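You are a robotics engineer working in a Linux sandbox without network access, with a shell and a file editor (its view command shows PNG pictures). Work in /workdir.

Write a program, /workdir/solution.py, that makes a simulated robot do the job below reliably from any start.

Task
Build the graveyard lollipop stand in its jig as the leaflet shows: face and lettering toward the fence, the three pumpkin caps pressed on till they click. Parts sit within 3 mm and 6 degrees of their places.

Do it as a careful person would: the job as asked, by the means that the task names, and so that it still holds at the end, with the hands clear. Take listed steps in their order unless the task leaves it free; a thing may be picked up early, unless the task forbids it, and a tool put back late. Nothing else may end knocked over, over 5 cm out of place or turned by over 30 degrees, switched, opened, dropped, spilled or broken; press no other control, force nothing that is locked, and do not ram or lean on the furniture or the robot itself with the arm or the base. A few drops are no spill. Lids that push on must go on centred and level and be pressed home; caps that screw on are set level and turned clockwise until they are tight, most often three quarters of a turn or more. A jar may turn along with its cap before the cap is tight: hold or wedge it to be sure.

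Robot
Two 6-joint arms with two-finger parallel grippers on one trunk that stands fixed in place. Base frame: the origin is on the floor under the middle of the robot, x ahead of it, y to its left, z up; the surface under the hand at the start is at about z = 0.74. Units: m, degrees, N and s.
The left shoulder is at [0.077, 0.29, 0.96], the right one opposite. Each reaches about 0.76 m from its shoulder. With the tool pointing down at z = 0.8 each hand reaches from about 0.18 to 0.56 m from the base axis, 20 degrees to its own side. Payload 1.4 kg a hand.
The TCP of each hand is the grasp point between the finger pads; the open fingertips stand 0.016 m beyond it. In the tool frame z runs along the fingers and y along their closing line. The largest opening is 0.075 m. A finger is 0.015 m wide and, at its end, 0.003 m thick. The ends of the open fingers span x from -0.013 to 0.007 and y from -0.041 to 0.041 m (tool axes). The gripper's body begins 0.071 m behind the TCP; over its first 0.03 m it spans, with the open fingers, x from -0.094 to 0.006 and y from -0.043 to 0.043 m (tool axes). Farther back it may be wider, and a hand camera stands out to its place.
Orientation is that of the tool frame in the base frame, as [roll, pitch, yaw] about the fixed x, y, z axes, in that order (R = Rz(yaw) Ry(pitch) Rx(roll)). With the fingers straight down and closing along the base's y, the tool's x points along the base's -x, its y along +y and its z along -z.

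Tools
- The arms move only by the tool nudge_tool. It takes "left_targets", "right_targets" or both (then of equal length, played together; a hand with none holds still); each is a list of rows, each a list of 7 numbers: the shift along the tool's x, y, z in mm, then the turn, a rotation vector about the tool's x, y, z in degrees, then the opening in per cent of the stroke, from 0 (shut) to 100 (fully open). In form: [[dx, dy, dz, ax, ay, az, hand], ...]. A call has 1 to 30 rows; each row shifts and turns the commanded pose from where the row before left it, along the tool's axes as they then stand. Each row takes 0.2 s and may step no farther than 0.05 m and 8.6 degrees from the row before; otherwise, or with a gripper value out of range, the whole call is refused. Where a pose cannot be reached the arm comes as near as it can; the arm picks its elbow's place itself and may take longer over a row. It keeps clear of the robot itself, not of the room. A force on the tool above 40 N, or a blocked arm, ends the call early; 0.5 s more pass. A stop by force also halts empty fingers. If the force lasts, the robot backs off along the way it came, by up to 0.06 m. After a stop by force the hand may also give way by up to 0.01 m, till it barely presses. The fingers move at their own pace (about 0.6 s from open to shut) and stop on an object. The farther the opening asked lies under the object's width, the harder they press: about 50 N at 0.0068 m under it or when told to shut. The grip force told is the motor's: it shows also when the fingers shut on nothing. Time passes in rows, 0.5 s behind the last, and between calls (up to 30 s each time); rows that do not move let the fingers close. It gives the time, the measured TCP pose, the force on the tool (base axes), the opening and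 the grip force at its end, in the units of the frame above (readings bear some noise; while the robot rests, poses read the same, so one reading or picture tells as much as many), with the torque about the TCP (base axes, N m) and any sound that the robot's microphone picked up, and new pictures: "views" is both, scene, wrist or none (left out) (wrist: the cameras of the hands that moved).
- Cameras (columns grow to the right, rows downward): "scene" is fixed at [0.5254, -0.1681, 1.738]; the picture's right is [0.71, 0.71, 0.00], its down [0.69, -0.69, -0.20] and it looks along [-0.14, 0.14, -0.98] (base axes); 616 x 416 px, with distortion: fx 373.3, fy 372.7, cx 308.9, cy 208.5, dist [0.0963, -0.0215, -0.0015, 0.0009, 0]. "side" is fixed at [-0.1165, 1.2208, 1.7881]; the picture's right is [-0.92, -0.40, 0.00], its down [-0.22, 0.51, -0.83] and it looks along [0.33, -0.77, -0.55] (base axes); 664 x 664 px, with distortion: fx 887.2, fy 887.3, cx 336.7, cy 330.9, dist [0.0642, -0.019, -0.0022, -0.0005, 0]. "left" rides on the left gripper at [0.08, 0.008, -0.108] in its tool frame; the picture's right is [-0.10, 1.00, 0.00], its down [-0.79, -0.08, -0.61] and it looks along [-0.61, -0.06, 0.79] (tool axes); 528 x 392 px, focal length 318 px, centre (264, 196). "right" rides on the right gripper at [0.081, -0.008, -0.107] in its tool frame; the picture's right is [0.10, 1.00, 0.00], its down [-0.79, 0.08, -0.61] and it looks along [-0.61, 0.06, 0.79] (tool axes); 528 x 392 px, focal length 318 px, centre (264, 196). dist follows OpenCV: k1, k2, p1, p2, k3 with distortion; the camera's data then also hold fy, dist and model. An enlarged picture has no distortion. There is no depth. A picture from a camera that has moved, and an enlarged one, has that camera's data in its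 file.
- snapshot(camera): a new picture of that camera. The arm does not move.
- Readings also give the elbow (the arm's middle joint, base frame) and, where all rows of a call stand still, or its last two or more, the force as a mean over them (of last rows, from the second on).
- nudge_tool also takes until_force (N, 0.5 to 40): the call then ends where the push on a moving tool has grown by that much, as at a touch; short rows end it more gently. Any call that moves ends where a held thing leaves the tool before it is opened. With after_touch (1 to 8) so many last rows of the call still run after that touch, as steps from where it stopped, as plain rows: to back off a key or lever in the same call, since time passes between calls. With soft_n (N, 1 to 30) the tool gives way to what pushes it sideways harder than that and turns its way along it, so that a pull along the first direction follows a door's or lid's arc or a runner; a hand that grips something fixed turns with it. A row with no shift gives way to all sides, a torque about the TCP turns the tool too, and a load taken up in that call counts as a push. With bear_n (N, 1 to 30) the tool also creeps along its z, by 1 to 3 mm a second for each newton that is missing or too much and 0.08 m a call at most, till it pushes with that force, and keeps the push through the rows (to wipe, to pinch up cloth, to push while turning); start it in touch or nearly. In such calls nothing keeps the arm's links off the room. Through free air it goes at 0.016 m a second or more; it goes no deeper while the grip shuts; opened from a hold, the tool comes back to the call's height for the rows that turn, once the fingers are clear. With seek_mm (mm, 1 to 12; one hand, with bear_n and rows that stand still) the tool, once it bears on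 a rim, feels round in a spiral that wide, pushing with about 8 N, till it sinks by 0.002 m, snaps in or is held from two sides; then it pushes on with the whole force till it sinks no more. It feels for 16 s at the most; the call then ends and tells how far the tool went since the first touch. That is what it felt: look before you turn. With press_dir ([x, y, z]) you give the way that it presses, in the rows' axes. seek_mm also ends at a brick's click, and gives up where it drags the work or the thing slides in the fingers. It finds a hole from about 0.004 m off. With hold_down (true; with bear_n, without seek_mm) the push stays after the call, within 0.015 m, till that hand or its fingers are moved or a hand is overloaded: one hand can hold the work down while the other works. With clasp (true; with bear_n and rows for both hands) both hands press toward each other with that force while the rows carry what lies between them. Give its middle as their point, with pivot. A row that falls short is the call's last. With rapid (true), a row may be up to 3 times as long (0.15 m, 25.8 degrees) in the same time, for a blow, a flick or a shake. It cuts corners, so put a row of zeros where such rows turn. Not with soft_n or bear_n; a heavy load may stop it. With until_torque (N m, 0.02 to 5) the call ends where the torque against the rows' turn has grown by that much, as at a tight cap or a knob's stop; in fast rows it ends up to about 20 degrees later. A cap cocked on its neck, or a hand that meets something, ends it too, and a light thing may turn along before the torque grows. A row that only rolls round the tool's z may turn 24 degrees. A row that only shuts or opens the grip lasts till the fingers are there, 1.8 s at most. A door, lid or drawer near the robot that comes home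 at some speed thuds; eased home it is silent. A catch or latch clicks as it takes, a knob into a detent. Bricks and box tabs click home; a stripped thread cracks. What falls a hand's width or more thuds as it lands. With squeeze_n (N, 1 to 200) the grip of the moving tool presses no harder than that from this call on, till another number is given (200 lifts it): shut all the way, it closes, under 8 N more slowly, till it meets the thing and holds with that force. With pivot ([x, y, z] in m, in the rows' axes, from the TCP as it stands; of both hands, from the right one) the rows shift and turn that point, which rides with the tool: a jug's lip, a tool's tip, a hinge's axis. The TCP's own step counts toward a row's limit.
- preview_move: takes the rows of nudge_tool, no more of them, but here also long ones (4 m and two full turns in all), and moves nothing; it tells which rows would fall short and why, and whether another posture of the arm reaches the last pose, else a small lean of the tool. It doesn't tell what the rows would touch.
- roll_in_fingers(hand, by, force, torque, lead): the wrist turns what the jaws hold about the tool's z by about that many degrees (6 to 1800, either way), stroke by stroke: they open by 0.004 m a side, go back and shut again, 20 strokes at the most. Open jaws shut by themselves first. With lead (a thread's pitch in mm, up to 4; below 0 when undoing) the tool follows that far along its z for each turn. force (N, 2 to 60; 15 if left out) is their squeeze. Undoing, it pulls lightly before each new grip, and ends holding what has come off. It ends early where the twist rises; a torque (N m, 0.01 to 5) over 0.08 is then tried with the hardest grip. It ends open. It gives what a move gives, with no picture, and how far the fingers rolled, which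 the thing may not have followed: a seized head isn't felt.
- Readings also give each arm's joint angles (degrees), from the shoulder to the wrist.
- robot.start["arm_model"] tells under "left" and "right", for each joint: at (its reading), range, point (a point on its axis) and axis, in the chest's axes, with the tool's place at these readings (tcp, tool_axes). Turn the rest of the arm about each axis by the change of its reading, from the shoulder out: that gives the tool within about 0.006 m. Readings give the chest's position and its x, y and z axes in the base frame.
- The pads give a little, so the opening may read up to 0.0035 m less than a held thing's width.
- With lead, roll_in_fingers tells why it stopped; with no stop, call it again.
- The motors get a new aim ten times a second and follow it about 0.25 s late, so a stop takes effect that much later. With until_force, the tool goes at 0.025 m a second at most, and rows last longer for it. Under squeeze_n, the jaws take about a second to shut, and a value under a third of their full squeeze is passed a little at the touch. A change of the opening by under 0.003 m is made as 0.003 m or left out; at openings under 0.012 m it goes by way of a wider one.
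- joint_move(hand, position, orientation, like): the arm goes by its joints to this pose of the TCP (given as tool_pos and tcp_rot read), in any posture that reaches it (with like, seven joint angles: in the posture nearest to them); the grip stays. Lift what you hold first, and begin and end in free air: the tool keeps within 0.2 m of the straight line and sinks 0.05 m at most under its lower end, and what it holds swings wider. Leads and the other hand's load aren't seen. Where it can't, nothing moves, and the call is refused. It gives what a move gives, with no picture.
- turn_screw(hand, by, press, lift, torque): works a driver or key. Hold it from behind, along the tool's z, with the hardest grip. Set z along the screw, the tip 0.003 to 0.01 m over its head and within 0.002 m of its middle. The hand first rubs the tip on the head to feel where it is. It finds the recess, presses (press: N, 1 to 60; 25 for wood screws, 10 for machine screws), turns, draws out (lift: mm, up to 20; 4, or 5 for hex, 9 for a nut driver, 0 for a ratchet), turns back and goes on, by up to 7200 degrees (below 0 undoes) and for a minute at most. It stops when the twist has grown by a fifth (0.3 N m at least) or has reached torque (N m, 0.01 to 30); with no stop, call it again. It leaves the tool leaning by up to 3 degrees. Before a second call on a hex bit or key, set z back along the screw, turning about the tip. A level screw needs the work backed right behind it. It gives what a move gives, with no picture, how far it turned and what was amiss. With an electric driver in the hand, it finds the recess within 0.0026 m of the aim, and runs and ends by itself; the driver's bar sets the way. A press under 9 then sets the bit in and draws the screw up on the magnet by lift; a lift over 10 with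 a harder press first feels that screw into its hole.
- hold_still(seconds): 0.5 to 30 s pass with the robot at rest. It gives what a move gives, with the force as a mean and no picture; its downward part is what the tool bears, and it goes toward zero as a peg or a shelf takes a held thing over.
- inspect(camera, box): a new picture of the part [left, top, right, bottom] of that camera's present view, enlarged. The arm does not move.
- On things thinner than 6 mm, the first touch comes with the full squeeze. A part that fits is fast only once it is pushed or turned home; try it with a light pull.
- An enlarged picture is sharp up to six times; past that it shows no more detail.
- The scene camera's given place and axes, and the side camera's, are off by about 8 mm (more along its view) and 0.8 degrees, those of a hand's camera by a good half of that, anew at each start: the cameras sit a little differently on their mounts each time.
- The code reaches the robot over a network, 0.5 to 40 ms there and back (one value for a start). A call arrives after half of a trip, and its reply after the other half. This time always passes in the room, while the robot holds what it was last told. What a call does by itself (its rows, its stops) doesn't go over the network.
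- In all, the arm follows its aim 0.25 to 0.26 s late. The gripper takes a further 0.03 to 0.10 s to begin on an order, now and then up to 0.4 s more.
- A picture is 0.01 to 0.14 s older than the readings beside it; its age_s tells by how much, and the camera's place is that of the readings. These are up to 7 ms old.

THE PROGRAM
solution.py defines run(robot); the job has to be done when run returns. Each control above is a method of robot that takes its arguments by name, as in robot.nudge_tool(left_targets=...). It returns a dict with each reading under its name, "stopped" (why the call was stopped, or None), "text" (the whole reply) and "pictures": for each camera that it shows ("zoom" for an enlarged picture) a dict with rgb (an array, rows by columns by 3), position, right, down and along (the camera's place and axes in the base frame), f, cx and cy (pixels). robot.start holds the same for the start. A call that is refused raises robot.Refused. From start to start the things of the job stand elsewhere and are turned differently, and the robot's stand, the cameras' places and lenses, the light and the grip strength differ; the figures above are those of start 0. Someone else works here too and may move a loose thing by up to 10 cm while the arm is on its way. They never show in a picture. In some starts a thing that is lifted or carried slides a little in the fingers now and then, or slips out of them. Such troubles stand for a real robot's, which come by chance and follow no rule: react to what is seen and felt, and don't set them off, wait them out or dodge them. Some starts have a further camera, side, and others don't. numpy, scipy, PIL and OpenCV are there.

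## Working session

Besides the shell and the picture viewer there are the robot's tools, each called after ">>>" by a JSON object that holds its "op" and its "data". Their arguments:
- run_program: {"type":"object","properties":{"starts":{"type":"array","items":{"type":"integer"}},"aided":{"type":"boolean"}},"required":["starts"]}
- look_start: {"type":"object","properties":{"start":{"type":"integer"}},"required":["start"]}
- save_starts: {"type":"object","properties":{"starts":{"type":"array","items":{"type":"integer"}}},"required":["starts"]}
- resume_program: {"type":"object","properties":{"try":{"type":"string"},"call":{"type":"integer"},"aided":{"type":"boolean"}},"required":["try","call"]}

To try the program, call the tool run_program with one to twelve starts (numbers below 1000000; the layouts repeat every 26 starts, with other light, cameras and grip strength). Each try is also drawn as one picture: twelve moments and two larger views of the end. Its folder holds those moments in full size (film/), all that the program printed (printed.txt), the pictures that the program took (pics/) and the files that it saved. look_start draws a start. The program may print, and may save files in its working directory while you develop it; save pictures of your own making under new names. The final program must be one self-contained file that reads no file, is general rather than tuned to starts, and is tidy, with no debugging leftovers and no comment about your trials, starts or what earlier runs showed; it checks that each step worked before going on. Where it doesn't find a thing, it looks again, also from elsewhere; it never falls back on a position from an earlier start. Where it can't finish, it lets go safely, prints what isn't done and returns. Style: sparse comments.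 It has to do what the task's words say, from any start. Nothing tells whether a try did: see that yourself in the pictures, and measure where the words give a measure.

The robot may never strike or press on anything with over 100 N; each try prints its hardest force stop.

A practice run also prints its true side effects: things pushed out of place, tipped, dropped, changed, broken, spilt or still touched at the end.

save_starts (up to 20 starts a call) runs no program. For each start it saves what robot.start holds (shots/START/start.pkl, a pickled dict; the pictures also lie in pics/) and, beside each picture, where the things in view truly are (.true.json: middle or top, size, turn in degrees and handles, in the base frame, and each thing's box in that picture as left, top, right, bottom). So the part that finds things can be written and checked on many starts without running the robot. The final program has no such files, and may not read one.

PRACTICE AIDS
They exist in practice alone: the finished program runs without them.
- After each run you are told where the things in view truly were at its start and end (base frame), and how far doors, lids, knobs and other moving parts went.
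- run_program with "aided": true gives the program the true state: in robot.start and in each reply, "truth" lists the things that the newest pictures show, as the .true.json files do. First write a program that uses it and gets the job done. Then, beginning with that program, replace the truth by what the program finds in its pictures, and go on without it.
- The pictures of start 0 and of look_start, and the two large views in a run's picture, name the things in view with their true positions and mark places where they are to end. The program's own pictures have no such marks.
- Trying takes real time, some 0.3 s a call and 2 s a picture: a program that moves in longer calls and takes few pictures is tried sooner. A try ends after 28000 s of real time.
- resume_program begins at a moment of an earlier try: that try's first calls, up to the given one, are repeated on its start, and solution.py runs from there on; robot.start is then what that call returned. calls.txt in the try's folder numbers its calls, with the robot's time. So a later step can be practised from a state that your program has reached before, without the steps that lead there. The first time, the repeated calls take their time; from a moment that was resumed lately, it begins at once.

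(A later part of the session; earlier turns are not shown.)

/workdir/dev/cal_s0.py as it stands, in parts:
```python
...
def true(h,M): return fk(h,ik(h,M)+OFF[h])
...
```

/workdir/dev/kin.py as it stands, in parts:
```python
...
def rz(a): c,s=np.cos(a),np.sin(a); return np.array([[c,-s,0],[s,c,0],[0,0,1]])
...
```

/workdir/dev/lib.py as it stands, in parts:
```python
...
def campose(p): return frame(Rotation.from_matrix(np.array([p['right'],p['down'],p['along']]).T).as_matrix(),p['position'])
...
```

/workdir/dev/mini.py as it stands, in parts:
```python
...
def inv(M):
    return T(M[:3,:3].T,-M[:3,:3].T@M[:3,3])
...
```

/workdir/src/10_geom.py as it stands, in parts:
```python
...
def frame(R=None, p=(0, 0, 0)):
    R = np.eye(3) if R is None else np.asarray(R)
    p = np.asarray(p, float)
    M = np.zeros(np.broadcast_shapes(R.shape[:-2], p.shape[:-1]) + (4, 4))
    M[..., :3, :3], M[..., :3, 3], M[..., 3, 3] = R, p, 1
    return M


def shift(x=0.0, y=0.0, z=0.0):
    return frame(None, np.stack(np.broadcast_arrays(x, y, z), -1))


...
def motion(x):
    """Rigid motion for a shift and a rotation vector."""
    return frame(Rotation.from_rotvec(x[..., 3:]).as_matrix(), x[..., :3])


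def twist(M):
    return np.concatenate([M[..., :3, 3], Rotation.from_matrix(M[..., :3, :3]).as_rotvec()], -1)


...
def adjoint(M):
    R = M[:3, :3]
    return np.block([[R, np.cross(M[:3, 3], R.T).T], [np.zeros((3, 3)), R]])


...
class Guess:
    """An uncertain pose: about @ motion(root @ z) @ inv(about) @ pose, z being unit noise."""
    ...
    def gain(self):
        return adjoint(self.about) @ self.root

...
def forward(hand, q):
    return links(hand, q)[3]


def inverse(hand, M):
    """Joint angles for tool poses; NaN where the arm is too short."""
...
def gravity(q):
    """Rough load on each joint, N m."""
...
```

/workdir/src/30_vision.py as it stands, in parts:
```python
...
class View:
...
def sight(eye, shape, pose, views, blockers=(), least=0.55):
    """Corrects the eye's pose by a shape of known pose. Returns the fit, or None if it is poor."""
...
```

View /workdir/start0/pics/000_scene.png

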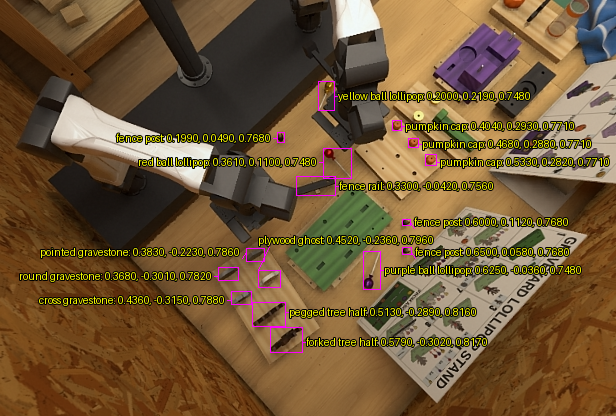

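View /workdir/start0/pics/000_side.png

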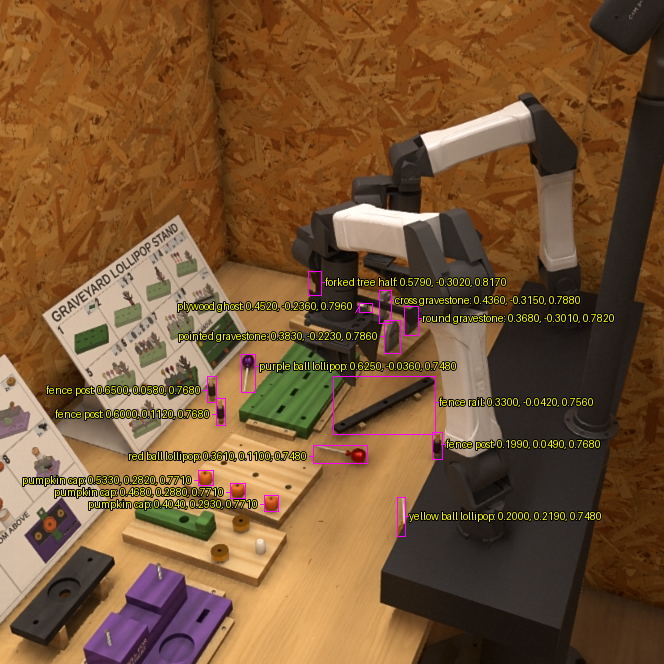

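```bash
cd /workdir; cat dev/mini.py dev/cal_s0.py dev/exp4.py dev/mont.py dev/rect.py; ls runs/007_start0 runs/007_start0/pics | head -80; ls shots/0 shots/0/pics; python3 -c "
import json
d=json.load(open('shots/0/pics/000_scene.true.json'))
print(json.dumps(d)[:3500])"
```

```text
import cv2, pickle
def inv(M):
    return T(M[:3,:3].T,-M[:3,:3].T@M[:3,3])
def pose(p,yaw=0,tilt=0,roll=0):
    return T(rz(yaw*D)@ry(np.pi-tilt*D)@rz(roll*D),p)
class Arm:
    def __init__(s,robot,hand):
        s.robot,s.hand=robot,hand; s.cmd=read(robot.start,hand); s.grip=100; s.last=robot.start
    def rows(s,poses):
        out=[]; M=s.cmd
        for N in poses:
            d=inv(M)@N
            out.append([*map(float,d[:3,3]*1000),*map(float,Rot.from_matrix(d[:3,:3]).as_rotvec()/D),float(s.grip)]); M=N
        return out
    def play(s,poses,**k):
        for i in range(0,len(poses),30):
            r=s.robot.nudge_tool(**{s.hand+'_targets':s.rows(poses[i:i+30])},**k)
            s.last=r; s.cmd=poses[i:i+30][-1]
            if r['stopped']:
                print('stopped',r['stopped']); s.cmd=read(r,s.hand); break
        return r
    def joint(s,M,hold=1,**k):
        q0,q1=ik(s.hand,s.cmd),ik(s.hand,M)
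        n=1
        while True:
            P=[fk(s.hand,q0+(q1-q0)*i/n) for i in range(1,n+1)]
            R=np.array(s.rows(P))
            if np.linalg.norm(R[:,:3],axis=1).max()<35 and np.linalg.norm(R[:,3:6],axis=1).max()<7: break
            n+=1
        return s.play(P+[P[-1]]*hold,**k)
    def line(s,M,step=0.02,hold=1,**k):
        d=inv(s.cmd)@M; w=Rot.from_matrix(d[:3,:3]).as_rotvec()
        n=int(max(1,np.ceil(np.linalg.norm(d[:3,3])/step),np.ceil(np.linalg.norm(w)/D/6)))
        P=[s.cmd@T(Rot.from_rotvec(w*i/n).as_matrix(),d[:3,3]*i/n) for i in range(1,n+1)]
        return s.play(P+[P[-1]]*hold,**k)
    def now(s): return read(s.last,s.hand)
def ok(hand,M,m=3):
    q=ik(hand,M)
    return q is not None and (q>LO+m).all() and (q<HI-m).all() and q[2]>25
def campose(p): return T(np.array([p['right'],p['down'],p['along']]).T,p['position'])
def look(A,TC,tgt,yaw,tilt,dist,roll=0,up=-0.3):
    M=pose([0,0,0],yaw,tilt,roll); C=M@TC
    d=C[:3,:3]@np.array([0,up,1]); d/=np.linalg.norm(d)
    M[:3,3]=np.array(tgt)-d*dist-C[:3,3]
    assert ok(A.hand,M,0),(M,ik(A.hand,M))
    return A.joint(M,views='wrist')
def zoom(robot,cam,u,v,z,W=528,H=392):
    w,h=W/z/2,H/z/2
    u=min(max(u,w),W-w); v=min(max(v,h),H-h)
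    return robot.inspect(camera=cam,box=[int(u-w),int(v-h),int(u+w),int(v+h)])['pictures']['zoom']
def proj(p,C,X):
    Y=(X-C[:3,3])@C[:3,:3]
    return np.stack([p['cx']+p['f']*Y[...,0]/Y[...,2],p['cy']+p['f']*Y[...,1]/Y[...,2]],-1)
OFF=dict(left=np.array([-0.64,0.16,0.27,1.2,1.26,-3.4]),right=np.array([0.38,0.01,0.85,-1.22,-0.65,3.14]))
MNT=dict(left=np.array([-4.39,-5.58,1.21,-0.1,0.19,0.41]),right=np.array([0.18,6.45,-4.37,-0.37,0.05,0.1]))
TC0=dict(left=T(Rot.from_euler('xyz',[-37.88,-0.07,95.72],degrees=True).as_matrix(),[0.07972,0.00795,-0.10732]),right=T(Rot.from_euler('xyz',[-37.84,-0.11,84.52],degrees=True).as_matrix(),[0.07945,-0.00769,-0.10762]))
TCC={h:TC0[h]@T(Rot.from_rotvec(MNT[h][3:]*D).as_matrix(),MNT[h][:3]/1000) for h in TC0}
def true(h,M): return fk(h,ik(h,M)+OFF[h])
def aim(h,M): return fk(h,ik(h,M)-OFF[h])
def run(robot):
    A={h:Arm(robot,h) for h in ('left','right')}
    park=dict(left=fk('left',[-10,-25,110,80,90,0]),right=fk('right',[0,-25,110,80,90,0]))
    for h in A: A[h].joint(park[h])
    log=[]
    for k,(p0,yaw,tilt,names) in enumerate((([0.42,-0.27,0.99],-11,15,(0,1)),([0.33,-0.26,0.90],-11,28,(2,3,4,5)),([0.46,-0.14,0.93],-60,25,(0,1)))):
        r=A['right'].joint(aim('right',pose(p0,yaw,tilt)),hold=2,views='wrist'); p=r['pictures']['right']
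        C=true('right',read(r,'right'))@TCC['right']
        for n in names:
            t=robot.start['truth'][n]
            u,v=proj(p,C,np.array(t['centre'])+[0,0,0.007])
            q=zoom(robot,'right',u,v,2.4 if n<2 else 3)
            log.append((t,q,C)); cv2.imwrite('z_%d%d.png'%(k,n),q['rgb'][::-1,::-1,::-1])
    pickle.dump(log,open('log.pkl','wb'))
import sys,cv2,glob,numpy as np
fs=[f for a in sys.argv[2:] for f in sorted(glob.glob(a))]; n=int(sys.argv[1])
I=[cv2.imread(f) for f in fs]; H=max(i.shape[0] for i in I); W=max(i.shape[1] for i in I)
I=[cv2.copyMakeBorder(i,0,H-i.shape[0],0,W-i.shape[1],cv2.BORDER_CONSTANT) for i in I]
for i,f in zip(I,fs): cv2.putText(i,f.split('/')[-1][:-4],(3,14),0,0.5,(255,255,0),1)
while len(I)%n: I.append(I[0]*0)
M=np.vstack([np.hstack(I[k:k+n]) for k in range(0,len(I),n)])
if M.shape[1]>1600: M=cv2.resize(M,None,fx=1600/M.shape[1],fy=1600/M.shape[1],interpolation=cv2.INTER_AREA)
cv2.imwrite('/tmp/m0.png',M)
from cal0 import *
def rect(p,C,F,ax,rng,sc=4,lev=0,step=10,gain=1.0):
    (a0,a1),(b0,b1)=rng
    a,b=np.meshgrid(np.arange(a0,a1,1/sc),np.arange(b0,b1,1/sc) if b1>b0 else np.arange(b0,b1,-1/sc))
    X=np.full(a.shape+(3,),lev,float); X[...,ax[0]]=a; X[...,ax[1]]=b
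    U=(proj(p,C,X/1000@F[:3,:3].T+F[:3,3])-0.5).astype(np.float32)
    im=cv2.remap(p['rgb'][:,:,::-1].copy(),U[...,0],U[...,1],cv2.INTER_CUBIC)
    im=(255*(im/255)**(1/gain)).astype(np.uint8); o=im.copy()
    for x in range(int(np.ceil(a0/step))*step,int(a1),step):
        u=int(round((x-a0)*sc)); cv2.line(o,(u,0),(u,2000),(255,255,0),1)
        if x%(2*step)==0: cv2.putText(im,str(x),(u+1,10),0,0.35,(255,255,255),1)
    for y in range(int(np.ceil(min(b0,b1)/step))*step,int(max(b0,b1)),step):
        v=int(round(abs(y-b0)*sc)); cv2.line(o,(0,v),(2000,v),(255,255,0),1)
        if y%(2*step)==0: cv2.putText(im,str(y),(0,v-1),0,0.35,(255,255,255),1)
    return cv2.addWeighted(im,0.78,o,0.22,0)
if __name__=='__main__':
    L={l[0]:l for l in pickle.load(open('../runs/008_start0/log.pkl','rb'))}
    a=rect(L['e'][2],L['e'][3],L['e'][4],(0,2),((-130,115),(-160,30)),3,0,gain=1.6)
    b=rect(L['b'][2],L['b'][3],L['b'][4],(1,2),((-100,100),(-160,30)),3,-5,gain=1.6)
    c=rect(L['a'][1],L['a'][3],L['a'][4],(0,2),((-165,325),(-330,50)),1.5,0,20,gain=1.6)
    d=rect(L['d'][2],L['d'][3],L['d'][4],(1,2),((-100,100),(-160,30)),3,0,gain=1.6)
    cv2.imwrite('/tmp/m0.png',np.vstack([np.hstack([a,b]),np.hstack([c,d])])); print([l[7] for l in L.values()])
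runs/007_start0:
calls.txt
film
film.png
pics
printed.txt
solution.py
z_cap.png
z_lolly.png
z_plate1.png
z_plate2.png
z_post.png
z_rack1.png
z_rail.png

runs/007_start0/pics:
000_left.json
000_left.png
000_right.json
000_right.png
000_scene.json
000_scene.png
000_side.json
000_side.png
003_right.json
003_right.png
005_zoom.json
005_zoom.png
006_right.json
006_right.png
007_zoom.json
007_zoom.png
008_right.json
008_right.png
009_zoom.json
009_zoom.png
010_right.json
010_right.png
012_zoom.json
012_zoom.png
014_left.json
014_left.png
016_zoom.json
016_zoom.png
017_left.json
017_left.png
018_zoom.json
018_zoom.png
019_left.json
019_left.png
020_zoom.json
020_zoom.png
shots/0:
pics
start.pkl

shots/0/pics:
000_left.json
000_left.png
000_left.true.json
000_right.json
000_right.png
000_right.true.json
000_scene.json
000_scene.png
000_scene.true.json
000_side.json
000_side.png
000_side.true.json
{"time_s": 0.0, "things": [{"name": "pegged tree half", "centre": [0.513, -0.289, 0.816], "size": [0.084, 0.009, 0.143], "yaw": -101.0, "tilt": 0, "foot_top_z": [0.745, 0.888], "box": [252, 302, 285, 326]}, {"name": "forked tree half", "centre": [0.579, -0.302, 0.817], "size": [0.084, 0.009, 0.142], "yaw": -101.0, "tilt": 0, "foot_top_z": [0.746, 0.888], "box": [270, 327, 302, 352]}, {"name": "round gravestone", "centre": [0.368, -0.301, 0.782], "size": [0.044, 0.009, 0.075], "yaw": -101.0, "tilt": 0, "foot_top_z": [0.745, 0.82], "box": [218, 267, 238, 280]}, {"name": "cross gravestone", "centre": [0.436, -0.315, 0.788], "size": [0.044, 0.009, 0.087], "yaw": -101.0, "tilt": 0, "foot_top_z": [0.745, 0.832], "box": [231, 291, 251, 304]}, {"name": "pointed gravestone", "centre": [0.383, -0.223, 0.786], "size": [0.044, 0.009, 0.083], "yaw": -101.0, "tilt": 0, "foot_top_z": [0.745, 0.828], "box":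 [246, 248, 264, 261]}, {"name": "plywood ghost", "centre": [0.452, -0.236, 0.796], "size": [0.058, 0.009, 0.103], "yaw": -101.0, "tilt": 0, "foot_top_z": [0.745, 0.848], "box": [258, 270, 280, 287]}, {"name": "fence post", "centre": [0.65, 0.058, 0.768], "size": [0.015, 0.015, 0.056], "yaw": 169.0, "tilt": 0, "foot_top_z": [0.74, 0.796], "box": [402, 247, 411, 254]}, {"name": "fence post", "centre": [0.199, 0.049, 0.768], "size": [0.015, 0.015, 0.056], "yaw": -145.0, "tilt": 0, "foot_top_z": [0.74, 0.796], "box": [277, 132, 284, 142]}, {"name": "fence post", "centre": [0.6, 0.112, 0.768], "size": [0.015, 0.015, 0.056], "yaw": 70.0, "tilt": 0, "foot_top_z": [0.74, 0.796], "box": [402, 219, 410, 225]}, {"name": "fence rail", "centre": [0.33, -0.042, 0.756], "size": [0.244, 0.02, 0.009], "yaw": -118.0, "tilt": 0, "foot_top_z": [0.752, 0.761], "box": [296, 176, 335, 195]}, {"name": "yellow ball lollipop", "centre": [0.2, 0.219, 0.748], "size": [0.026, 0.026, 0.103], "yaw": -161.0, "tilt": 83, "foot_top_z": [0.726, 0.77], "box": [318, 81, 334, 110]}, {"name": "purple ball lollipop", "centre": [0.625, -0.036, 0.748], "size": [0.026, 0.026, 0.103], "yaw": 20.0, "tilt": 83, "foot_top_z": [0.726, 0.77], "box": [363, 251, 380, 289]}, {"name": "red ball lollipop", "centre": [0.361, 0.11, 0.748], "size": [0.026, 0.026, 0.103], "yaw": -96.0, "tilt": 83, "foot_top_z": [0.726, 0.77], "box": [323, 148, 351, 178]}, {"name": "pumpkin cap", "centre": [0.404, 0.293, 0.771], "size": [0.024, 0.024, 0.023], "yaw": -95.0, "tilt": 0, "foot_top_z": [0.76, 0.783], "box": [392, 120, 401, 130]}, {"name": "pumpkin cap", "centre": [0.468, 0.288, 0.771], "size": [0.024, 0.024, 0.023], "yaw": -95.0, "tilt": 0, "foot_top_z": [0.76, 0.783], "box": [408, 138, 418, 147]}, {"name": "pumpkin cap", "centre":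 [0.533, 0.282, 0.771], "size": [0.024, 0.024, 0.023], "yaw": -95.0, "tilt": 0, "foot_top_z": [0.76, 0.783], "box": [425, 154, 436, 165]}]}
```

```bash
cd /workdir; python3 dev/mont.py 3 'runs/007_start0/z_*.png'; cp /tmp/m0.png /tmp/m1.png; python3 dev/mont.py 4 'runs/009_start0/z_*.png'; ls runs/002_start0 runs/005_start3 pics
```

```text
pics:

runs/002_start0:
calls.txt
film
film.png
pics
printed.txt
solution.py
z_a.png
z_b.png
z_c.png
z_d.png
z_e.png
z_f.png
z_g.png
z_h.png
z_i.png
z_j.png
z_k.png

runs/005_start3:
calls.txt
film
film.png
log.pkl
pics
printed.txt
solution.py
```

View /tmp/m1.png

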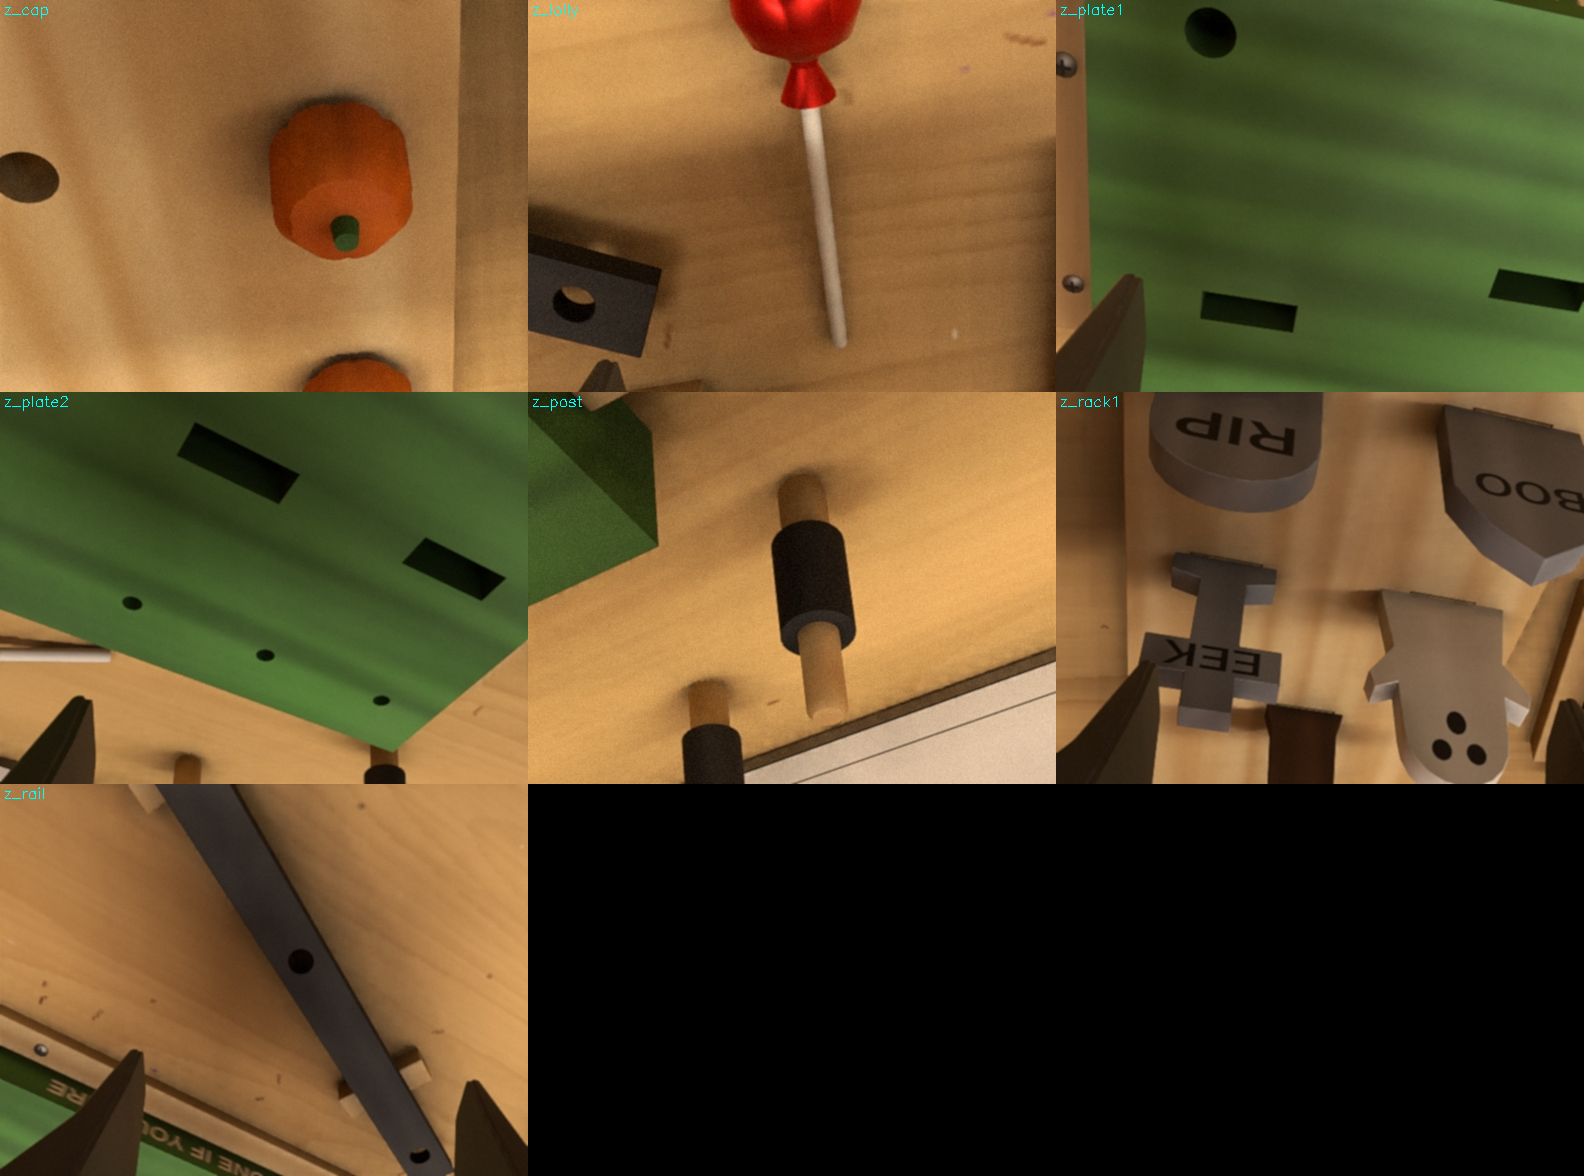

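View /tmp/m0.png

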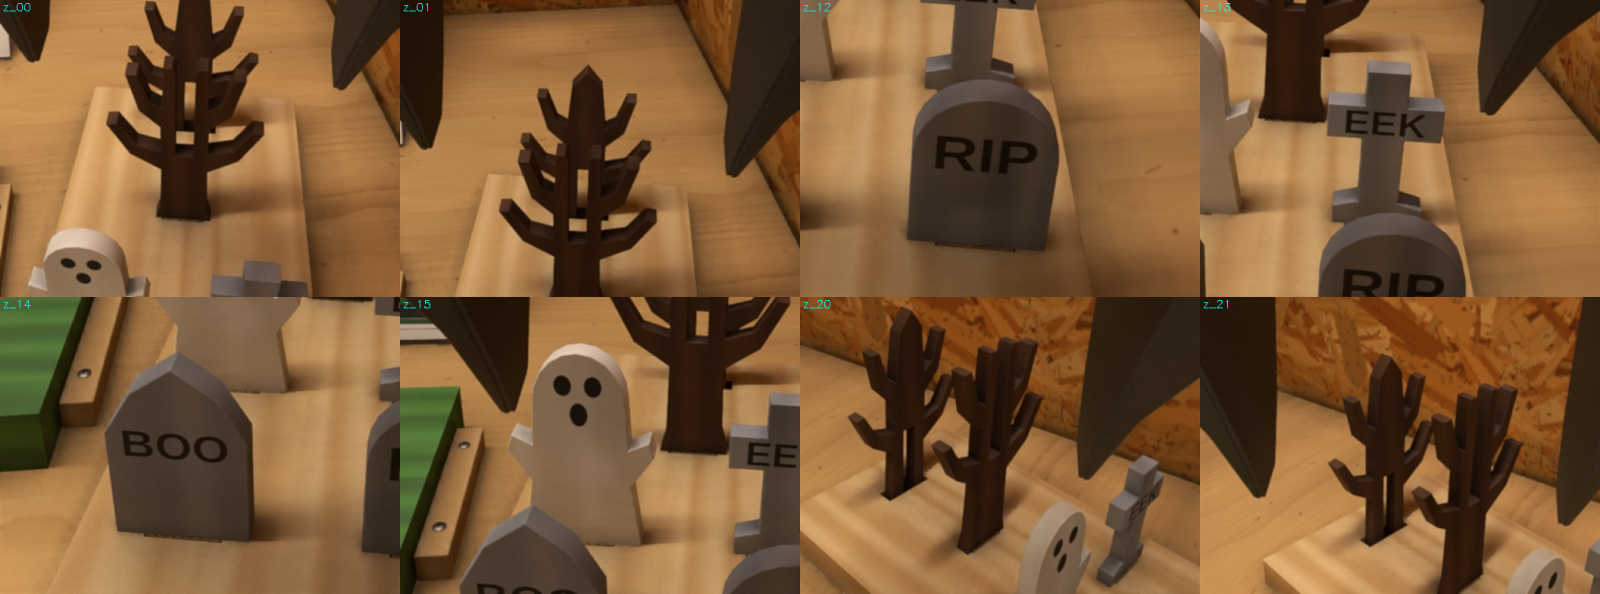

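```bash
cd /workdir; python3 dev/mont.py 3 'runs/002_start0/z_[a-f].png'; cp /tmp/m0.png /tmp/m1.png; python3 dev/mont.py 3 'runs/002_start0/z_[g-k].png'
```

```text
(no output)
```

View /tmp/m1.png

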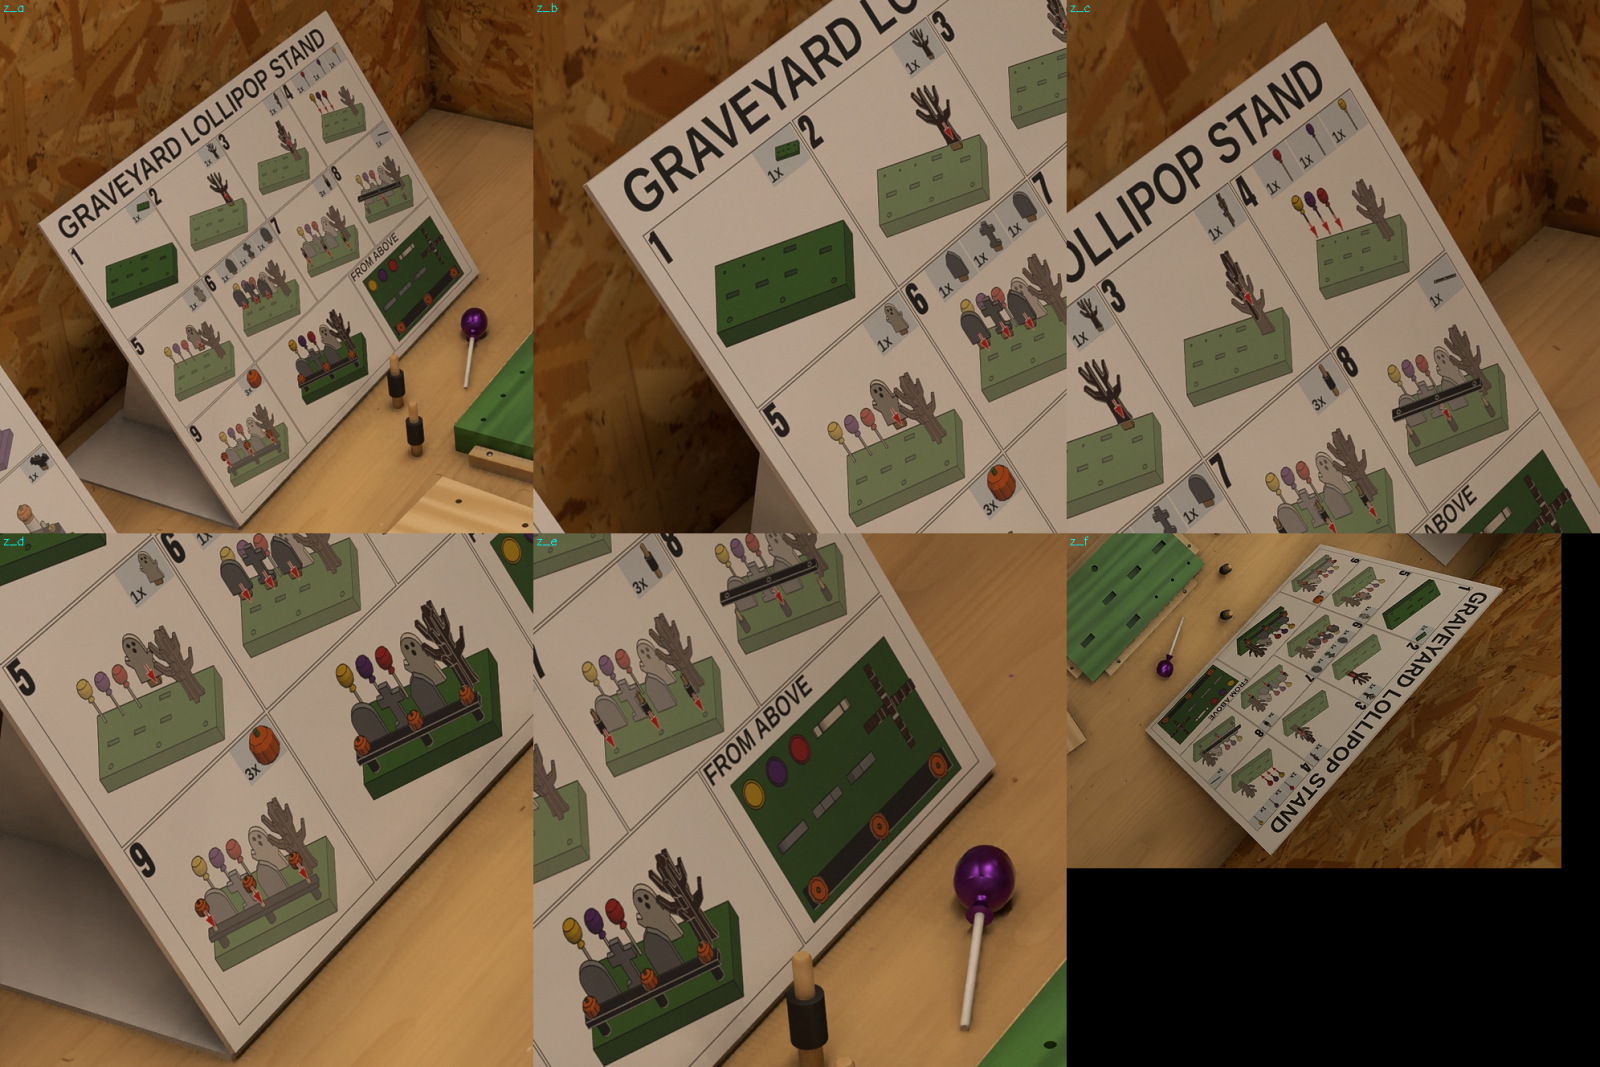

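```bash
cd /workdir/dev; cat cal2.py | head -60; python3 - <<'E'
from lib import *
for s in range(16):
    S=pickle.load(open(f'../shots/{s}/start.pkl','rb'))
    if s==0: print([k for k in S], S['pictures']['left'].keys(), {k:v for k,v in S['pictures']['left'].items() if k!='rgb'})
    out=[]
    for h in ('left','right'):
        M=frame(Rotation.from_euler('xyz',S[h+'_tcp_rot'],degrees=True).as_matrix(),S[h+'_tool_pos'])
        d=twist(inv(LENS[h])@inv(M)@campose(S['pictures'][h])); out+=[d[:3]*1000,d[3:]/DEG,S['pictures'][h]['f']]
    print(s,S['chest position'],np.round(np.hstack(out),1))
E
```

```text
from cal1 import *
L,g=pickle.load(open('/tmp/L1.pkl','rb'))
d0=pickle.load(open('../shots/0/start.pkl','rb'))
TC={h:np.mean([inv(read(l['r'],h))@campose(l['pic']) for l in L if l['hand']==h],0) for h in ('left','right')}
for h in TC:
    TC[h][:3,:3]=Rot.from_matrix(TC[h][:3,:3]).as_matrix(); print(h,np.round(TC[h][:3,3],5),np.round(Rot.from_matrix(TC[h][:3,:3]).as_rotvec(),4),np.round(Rot.from_matrix(TC[h][:3,:3]).as_euler('xyz',degrees=True),2))
def axes(h,q):
    s=1 if h=='right' else -1
    M,F=fk(h,q,all=True)
    return M,F,[s*F[0][:3,2],F[1][:3,1],F[2][:3,1],F[3][:3,1],s*F[4][:3,0],s*F[5][:3,2]]
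def grav(h,q):
    M,F,ax=axes(h,q)
    ms=[(1,1.47,(0,0,0.13)),(2,0.98,(-0.054,0,0.12)),(3,0.47,(0,0,0.055)),(4,0.4,(0,0,0.0)),(5,0.7,(0.01,0,0.07))]
    t=np.zeros(6)
    for j in range(6):
        for k,m,c in ms:
            if k>=j: t[j]+=ax[j]@np.cross((F[k]@np.r_[c,1])[:3]-F[j][:3,3],[0,0,-9.81*m])
    return t
prev={'left':np.array([-10,-25,110,80,90,0.]),'right':np.array([0,-25,110,80,90,0.])}
A=pickle.load(open('/tmp/L0.pkl','rb'))[1:]
dirs={}
for l in A:
    h=l['hand']; q=q6(l['r'],h); dirs[l['r']['clock']]=np.tanh((q-prev[h])/1.0); prev[h]=q
for l in L:
    h=l['hand']; C=campose(l['pic']); C[:3,:3]=Rot.from_matrix(C[:3,:3]).as_matrix()
    l['q']=ik(h,C@inv(TC[h])); l['t']=grav(h,l['q']); l['dir']=dirs[l['r']['clock']]
    J=l['o'].jac; H=J.T@J/0.25**2; Cv=np.linalg.inv(H)+np.diag([1e-4]*3+[3e-4]*3)**2; l['W']=np.linalg.cholesky(np.linalg.inv(Cv)).T
def err(x,l):
    y=x[4+(l['hand']=='right')*30:][:30]
    q=l['q']+y[:6]+y[12:18]*l['t']+y[18:24]*l['dir']+y[24:30]*np.tanh(l['t']/0.1)
    C=inv(T(rz(x[2]),(x[0],x[1],x[3])))@fk(l['hand'],q)@TC[l['hand']]@delta(y[6:12])
    e=inv(l['Cp'])@C
    return np.r_[e[:3,3],Rot.from_matrix(e[:3,:3]).as_rotvec()]
for use in ([0,0,0],[1,0,0],[1,1,0],[1,1,1]):
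    sg=np.r_[[3]*6,[0.004]*3,[0.008]*3,[1e-6+use[0]*1]*6,[1e-6+use[1]*1]*6,[1e-6+use[2]*1]*6]; sg=np.r_[0.05,0.05,0.1,0.01,sg,sg]
    x0=np.zeros(64); x0[:4]=0.49,-0.02,0,0.764
    o=least_squares(lambda z:np.r_[np.concatenate([l['W']@err(x0+z*sg,l) for l in L]),z],np.zeros(64),loss='soft_l1'); x=x0+o.x*sg
    E=np.array([err(x,l) for l in L])
    print(use,o.cost,np.round(E.std(0)*([1000]*3+[57.3]*3),2),np.round(x[:4],4))
    for a in (4,34): print('  off',np.round(x[a:a+6],2),'mount',np.round(x[a+6:a+12]*([1000]*3+[57.3]*3),2),'\n  comp',np.round(x[a+12:a+18],3),'dir',np.round(x[a+18:a+24],2),'sgn',np.round(x[a+24:a+30],2))
print(np.round(np.array([l['t'] for l in L])[:8],2))
['stopped', 'text', 'clock', 'left_tool_pos', 'left_tcp_rot', 'left_ft_force', 'left_ft_torque', 'left_grip_width', 'left_grasp_force', 'left_joint angles', 'left_elbow', 'right_tool_pos', 'right_tcp_rot', 'right_ft_force', 'right_ft_torque', 'right_grip_width', 'right_grasp_force', 'right_joint angles', 'right_elbow', 'chest position', 'chest axes', 'pictures', 'arm_model'] dict_keys(['position', 'right', 'down', 'along', 'f', 'cx', 'cy', 'age_s', 'rgb']) {'position': array([0.23 , 0.135, 1.071]), 'right': array([ 0.1  ,  0.995, -0.001]), 'down': array([ 0.783, -0.078,  0.617]), 'along': array([ 0.614, -0.062, -0.787]), 'f': 317.8, 'cx': 264.0, 'cy': 196.0, 'age_s': 0.04}
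0 [-0.0, -0.0001, 0.9599] [ -0.1   0.2   0.1  -0.1  -0.1  -0.  317.8   0.3   0.3  -0.2  -0.   -0.1   0.  317.8]
1 [0.0, -0.0, 0.9599] [ -0.4   0.   -0.    0.1   0.1  -0.1 317.8  -0.9   1.2  -0.5   0.2   0.1  -0.  317.8]
2 [-0.0001, 0.0001, 0.9601] [ -0.   -0.1   0.    0.1   0.   -0.2 317.8   0.6   1.1  -0.6   0.1   0.   -0.1 317.8]
3 [-0.0001, 0.0001, 0.9599] [  0.   -0.2   0.3   0.    0.   -0.2 317.8   0.9   1.2  -0.6   0.1   0.1  -0.1 317.8]
4 [0.0001, 0.0001, 0.9599] [  0.1  -0.   -0.    0.1   0.1  -0.  317.8   0.3   1.3  -0.5   0.1   0.1  -0.1 317.8]
5 [0.0, -0.0, 0.96] [  0.1  -0.3   0.    0.1   0.   -0.1 317.8   0.8  -0.4  -1.5   0.1   0.   -0.  317.8]
6 [-0.0, -0.0, 0.96] [ -0.5   0.   -0.1  -0.    0.1  -0.1 317.8  -1.1   0.2  -1.2  -0.1   0.1  -0.1 317.8]
7 [-0.0, -0.0002, 0.9602] [  0.1  -0.1  -0.2   0.2   0.   -0.  317.8   0.6   0.8  -0.8   0.2   0.   -0.1 317.8]
8 [-0.0001, -0.0001, 0.96] [  0.   -0.1  -0.3   0.2   0.1  -0.  317.8   0.7  -0.5  -1.6   0.2   0.1   0.  317.8]
9 [0.0001, 0.0001, 0.9602] [ -0.2  -0.4  -0.2   0.    0.2  -0.1 317.8   0.2  -0.5  -2.3   0.    0.2  -0.1 317.8]
10 [0.0001, -0.0001, 0.96] [  0.1   0.5   0.    0.2   0.1   0.  317.8   0.9   1.1  -0.3   0.2   0.    0.  317.8]
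11 [-0.0, -0.0, 0.9601] [  0.    0.3   0.2   0.1   0.1  -0.1 317.8   0.6   1.6  -0.7   0.1   0.   -0.1 317.8]
12 [0.0, -0.0, 0.96] [ -0.3   0.1  -0.1   0.2   0.1  -0.2 317.8  -1.3   0.6  -0.8   0.1   0.   -0.2 317.8]
13 [-0.0002, 0.0001, 0.9601] [ -0.2  -0.4   0.1   0.1   0.   -0.1 317.8  -0.7  -0.   -1.5   0.2   0.1  -0.1 317.8]
14 [0.0001, 0.0, 0.9599] [ -0.2  -0.   -0.1   0.1   0.1  -0.1 317.8   0.5   0.   -1.3   0.1   0.1  -0.  317.8]
15 [0.0001, 0.0, 0.9599] [ -0.7   0.   -0.1   0.2   0.1  -0.1 317.8  -1.   -0.3  -1.6   0.1   0.   -0.1 317.8]
```

```bash
cd /workdir/dev; python3 cal2.py 2>&1 | tail -32 | head -26; python3 - <<'E'
from lib import *
L=pickle.load(open('../runs/006_start0/log.pkl','rb'))[1:]
print(L[0].keys()); print({k:v for k,v in L[0]['r'].items() if k not in('pictures','text')}); print([list(L[0]['pic'][k]) for k in ('position','right','down')])
for l in L[::5]:
    h=l['hand']; S=l['r']
    M=frame(Rotation.from_euler('xyz',S[h+'_tcp_rot'],degrees=True).as_matrix(),S[h+'_tool_pos'])
    d=twist(inv(LENS[h])@inv(M)@campose(l['pic'])); q=np.delete(S[h+'_joint angles'],2)
    e=twist(inv(forward(h,q))@M)
    print(h,d[:3]*1000,d[3:]/DEG,'|',e[:3]*1000,e[3:]/DEG)
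E
```

```text
left [ 0.07972  0.00795 -0.10732] [-0.4968 -0.551   1.6028] [-3.788e+01 -7.000e-02  9.572e+01]
right [ 0.07945 -0.00769 -0.10762] [-0.5331 -0.4872  1.4165] [-37.84  -0.11  84.52]
[0, 0, 0] 892.8773972587089 [0.78 1.15 0.67 0.15 0.12 0.11] [ 0.5013 -0.0252  0.0175  0.7668]
  off [-0.64  0.16  0.27  1.2   1.26 -3.4 ] mount [-4.39 -5.58  1.21 -0.1   0.19  0.41] 
  comp [-0. -0. -0.  0. -0. -0.] dir [-0. -0.  0. -0.  0. -0.] sgn [-0.  0.  0. -0.  0.  0.]
  off [ 0.38  0.01  0.85 -1.22 -0.65  3.14] mount [ 0.18  6.45 -4.37 -0.37  0.05  0.1 ] 
  comp [-0.  0.  0.  0.  0.  0.] dir [-0. -0.  0.  0.  0.  0.] sgn [-0.  0.  0. -0. -0. -0.]
[1, 0, 0] 842.2829019264257 [0.77 1.14 0.61 0.15 0.11 0.1 ] [ 0.501  -0.0256  0.0176  0.7678]
  off [-0.58  0.08  0.64  1.29  1.26 -3.36] mount [-4.39 -5.25  1.05 -0.12  0.19  0.42] 
  comp [-0.     0.006 -0.088  0.138  0.1    4.177] dir [-0. -0.  0. -0.  0. -0.] sgn [-0.  0.  0.  0.  0. -0.]
  off [ 0.38 -0.7  -0.87 -0.97 -0.67  3.13] mount [-0.02  5.69 -3.83 -0.42  0.03  0.09] 
  comp [-0.     0.05   0.288  0.284  0.021 -2.677] dir [-0. -0.  0. -0. -0.  0.] sgn [ 0. -0.  0.  0. -0. -0.]
[1, 1, 0] 520.8267304704057 [0.63 1.05 0.49 0.14 0.1  0.08] [ 0.5021 -0.0266  0.0111  0.7694]
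  off [-0.55  0.33 -0.77  1.51  1.31 -3.71] mount [-3.58 -4.13  0.53 -0.07  0.1   0.28] 
  comp [-0.     0.008  0.071  0.079 -0.024 -0.408] dir [-0.13 -0.    0.04 -0.01 -0.02 -0.06] sgn [-0. -0.  0.  0. -0. -0.]
  off [ 0.23 -0.91 -1.   -0.72 -0.66  3.35] mount [ 0.49  6.29 -4.13 -0.4  -0.02  0.03] 
  comp [ 0.     0.079  0.238  0.432  0.056 -3.851] dir [-0.06 -0.05  0.02  0.01 -0.04 -0.02] sgn [-0.  0. -0.  0.  0.  0.]
[1, 1, 1] 511.2404716123276 [0.62 1.01 0.48 0.13 0.09 0.08] [ 0.502  -0.0268  0.011   0.7693]
  off [-0.53  0.29 -0.67  1.33  1.32 -3.7 ] mount [-3.6  -4.25  0.69 -0.07  0.1   0.29] 
  comp [ 0.     0.009  0.065  0.105 -0.507 -0.011] dir [-0.13 -0.    0.04 -0.01 -0.02 -0.06] sgn [ 0.    0.03 -0.07  0.18  0.09 -0.12]
  off [ 0.22 -0.78 -0.87 -0.77 -0.66  3.34] mount [ 0.4   6.35 -4.35 -0.42 -0.02  0.04] 
  comp [ 0.     0.078  0.235  0.403 -1.279 -0.047] dir [-0.07 -0.05  0.02  0.02 -0.04 -0.02] sgn [ 0.   -0.08 -0.09  0.04  0.2  -0.59]
[[ 0.000e+00  9.940e+00  5.480e+00  3.600e-01 -0.000e+00  1.000e-02]
 [ 0.000e+00  1.003e+01  5.510e+00  3.800e-01 -2.000e-02  1.000e-02]
 [ 0.000e+00  1.097e+01  5.430e+00  3.000e-01 -0.000e+00 -1.000e-02]
 [ 0.000e+00  8.790e+00  5.580e+00  5.400e-01 -1.000e-01  0.000e+00]
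dict_keys(['hand', 'pic', 'r', 'cmd'])
{'stopped': None, 'clock': 8.2, 'left_tool_pos': [0.4346, 0.072, 0.911], 'left_tcp_rot': [175.2, 15.5, 117.0], 'left_ft_force': [-0.3, 0.0, 0.5], 'left_ft_torque': [0.01, 0.0, 0.03], 'left_grip_width': 0.075, 'left_grasp_force': 0.1, 'left_joint angles': [32.7, 31.8, 0.0, 78.9, 53.4, 86.4, -29.1], 'left_elbow': [0.1942, 0.2139, 1.1838], 'right_tool_pos': [0.2277, -0.2991, 1.0366], 'right_tcp_rot': [-179.8, 15.2, 179.6], 'right_ft_force': [0.1, 1.0, -0.2], 'right_ft_torque': [-0.04, 0.01, -0.03], 'right_grip_width': 0.075, 'right_grasp_force': 0.0, 'right_joint angles': [0.5, -25.1, 0.0, 110.1, 79.7, 90.4, 0.8], 'right_elbow': [-0.032, -0.3009, 1.1989], "left joints allow a turn about the tool's z of": [90.0, -150.0], 'chest position': [-0.0, -0.0001, 0.9599], 'chest axes': [[1.0, 0.0, 0.0], [0.0, 1.0, 0.0], [0.0, 0.0, 1.0]]}
[[np.float64(0.3858), np.float64(0.166), np.float64(0.9935)], [np.float64(0.917), np.float64(0.3841), np.float64(0.1075)], [np.float64(0.1539), np.float64(-0.5891), np.float64(0.7933)]]
left [ 0.186 -0.143 -0.354] [-0.037 -0.002  0.051] | [ 0.078 -0.491  0.03 ] [0.003 0.086 0.047]
left [ 0.175 -0.017  0.008] [0.041 0.033 0.129] | [-0.01   0.346 -1.007] [-0.025 -0.067 -0.043]
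left [ 0.17   0.064 -0.413] [-0.011 -0.109 -0.015] | [ 0.04   0.193 -0.308] [-0.026  0.009  0.007]
left [-0.239 -0.133  0.011] [-0.026 -0.032 -0.084] | [-0.005 -0.53  -0.655] [ 0.141 -0.076 -0.004]
left [-0.209  0.055  0.081] [-0.03  -0.098 -0.071] | [-0.299  0.279 -0.199] [-0.02   0.003  0.003]
left [-0.033 -0.003  0.257] [-0.029 -0.066  0.007] | [-0.168 -0.017 -0.103] [ 0.014 -0.026 -0.02 ]
right [-0.693 -0.229  0.123] [ 0.061 -0.107 -0.116] | [0.446 0.068 0.272] [-0.016  0.133 -0.025]
right [ 0.56   0.283 -0.056] [-0.074 -0.035  0.001] | [ 0.372  0.093 -0.565] [0.006 0.02  0.002]
right [-0.305  0.673  0.042] [ 0.074 -0.153 -0.08 ] | [ 0.233 -0.322 -0.359] [-0.048 -0.035  0.074]
right [1.144 0.036 0.145] [ 0.004 -0.1    0.021] | [ 0.144 -0.224 -0.552] [-0.029 -0.034 -0.026]
right [ 0.761 -0.127  0.338] [-0.071 -0.072 -0.004] | [-0.01   0.696 -0.72 ] [-0.11   0.019  0.025]
right [0.362 0.089 0.083] [-0.032 -0.093  0.017] | [-0.14   0.26  -0.321] [-0.036  0.012 -0.029]
```

```bash
cd /workdir/dev; cat > t2.py <<'E'
from lib import *
L=pickle.load(open('../runs/006_start0/log.pkl','rb'))[1:]
base=shift(0.49,-0.02,BASE_Z); out=[]
for l in L:
    h=l['hand']; C=campose(l['pic']); e=Eye(Guess(C,14,2.5)); v=View(l['pic'],e)
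    tool=C@inv(LENS[h]); B=[(FINGER,tool@shift(y=0.0375)),(FINGER,tool@shift(y=-0.0375)@np.diag([1,-1,1,1.]))]
    f=sight(e,SHAPES["base"],base,[v],B)
    if not f: continue
    S=l['r']; M=frame(Rotation.from_euler('xyz',S[h+'_tcp_rot'],degrees=True).as_matrix(),S[h+'_tool_pos'])
    # covariance in camera frame
    A=adjoint(inv(e.pose))@e.guess.gain()
    out.append(dict(h=h,cam=inv(base)@e.pose,A=A,qt=inverse(h,M),qc=inverse(h,tool),qj=np.delete(S[h+'_joint angles'],2),sup=f.support))
pickle.dump(out,open('/tmp/s006.pkl','wb'))
E
python3 t2.py; cat > t3.py <<'E'
from lib import *
O=pickle.load(open('/tmp/s006.pkl','rb'))
for key in ('qt','qc','qj'):
  for h in ('left','right'):
    o=[x for x in O if x['h']==h]; q=np.array([x[key] for x in o]); cam=np.array([x['cam'] for x in o])
    W=np.array([np.linalg.inv(np.linalg.cholesky(x['A']@x['A'].T+np.diag([3e-4]*3+[1e-3]*3)**2)) for x in o])
    sg=np.r_[.05,.05,.01,5,[3]*6,[.004]*3,[.008]*3,[.1]*6]
    def err(z):
        x=z*sg
        C=inv(shift(0.5+x[0],x[1],BASE_Z+x[2])@rz(x[3]))@forward(h,q+x[4:10]+x[16:22]*gravity(q))@LENS[h]@motion(x[10:16])
        return twist(inv(cam)@C)
    r=least_squares(lambda z:np.r_[(W@err(z)[...,None]).ravel(),z],np.zeros(22),loss='soft_l1'); x=r.x*sg
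    print(key,h,len(o),round(r.cost),err(r.x).std(0)*([1000]*3+[57.3]*3),x[:4],x[4:10].round(1),(x[10:13]*1000).round(1),x[17:20])
print(np.array([np.sqrt(np.diag(x['A']@x['A'].T))*([1000]*3+[57.3]*3) for x in O])[::8])
E
python3 t3.py
```

```text
qt left 30 84 [0.829 0.713 0.55  0.124 0.14  0.11 ] [ 0.    -0.026  0.002  0.633] [-0.4 -0.1  0.3  1.1  1.3 -3.6] [-3.9 -5.3  0.9] [0.012 0.014 0.078]
qt right 30 65 [0.85  1.525 0.746 0.216 0.151 0.126] [-0.002 -0.027  0.005  1.004] [ 0.3 -1.1  0.1 -0.7 -0.7  3. ] [-0.6  6.1 -6. ] [0.051 0.133 0.12 ]
qc left 30 86 [0.848 0.683 0.572 0.121 0.133 0.11 ] [ 0.    -0.026  0.002  0.585] [-0.4 -0.1  0.1  1.3  1.3 -3.6] [-3.6 -4.9  1.2] [0.014 0.031 0.084]
qc right 30 61 [0.9   1.542 0.736 0.217 0.151 0.119] [-0.001 -0.027  0.006  0.954] [ 0.3 -1.3  0.5 -0.6 -0.8  3. ] [-0.4  7.3 -5.7] [0.06  0.081 0.113]
qj left 30 85 [0.824 0.645 0.535 0.098 0.147 0.109] [ 0.    -0.026  0.003  0.658] [-0.4 -0.2 -0.   1.2  1.4 -3.6] [-3.7 -4.7  0.6] [0.014 0.038 0.179]
qj right 30 68 [0.854 1.435 0.763 0.215 0.136 0.111] [-0.002 -0.027  0.004  0.94 ] [ 0.3 -0.9  0.1 -0.8 -0.7  3.1] [-0.6  5.6 -5.9] [0.04  0.137 0.199]
[[1.539 1.724 0.942 0.261 0.262 0.254]
 [1.079 0.766 0.489 0.149 0.197 0.092]
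 [1.603 1.515 0.535 0.239 0.253 0.131]
 [1.044 1.101 0.299 0.222 0.206 0.087]
 [1.486 1.048 0.353 0.206 0.253 0.107]
 [2.197 2.272 0.716 0.401 0.343 0.178]
 [2.355 2.916 1.217 0.424 0.352 0.313]
 [1.251 0.754 0.318 0.161 0.215 0.102]]
```

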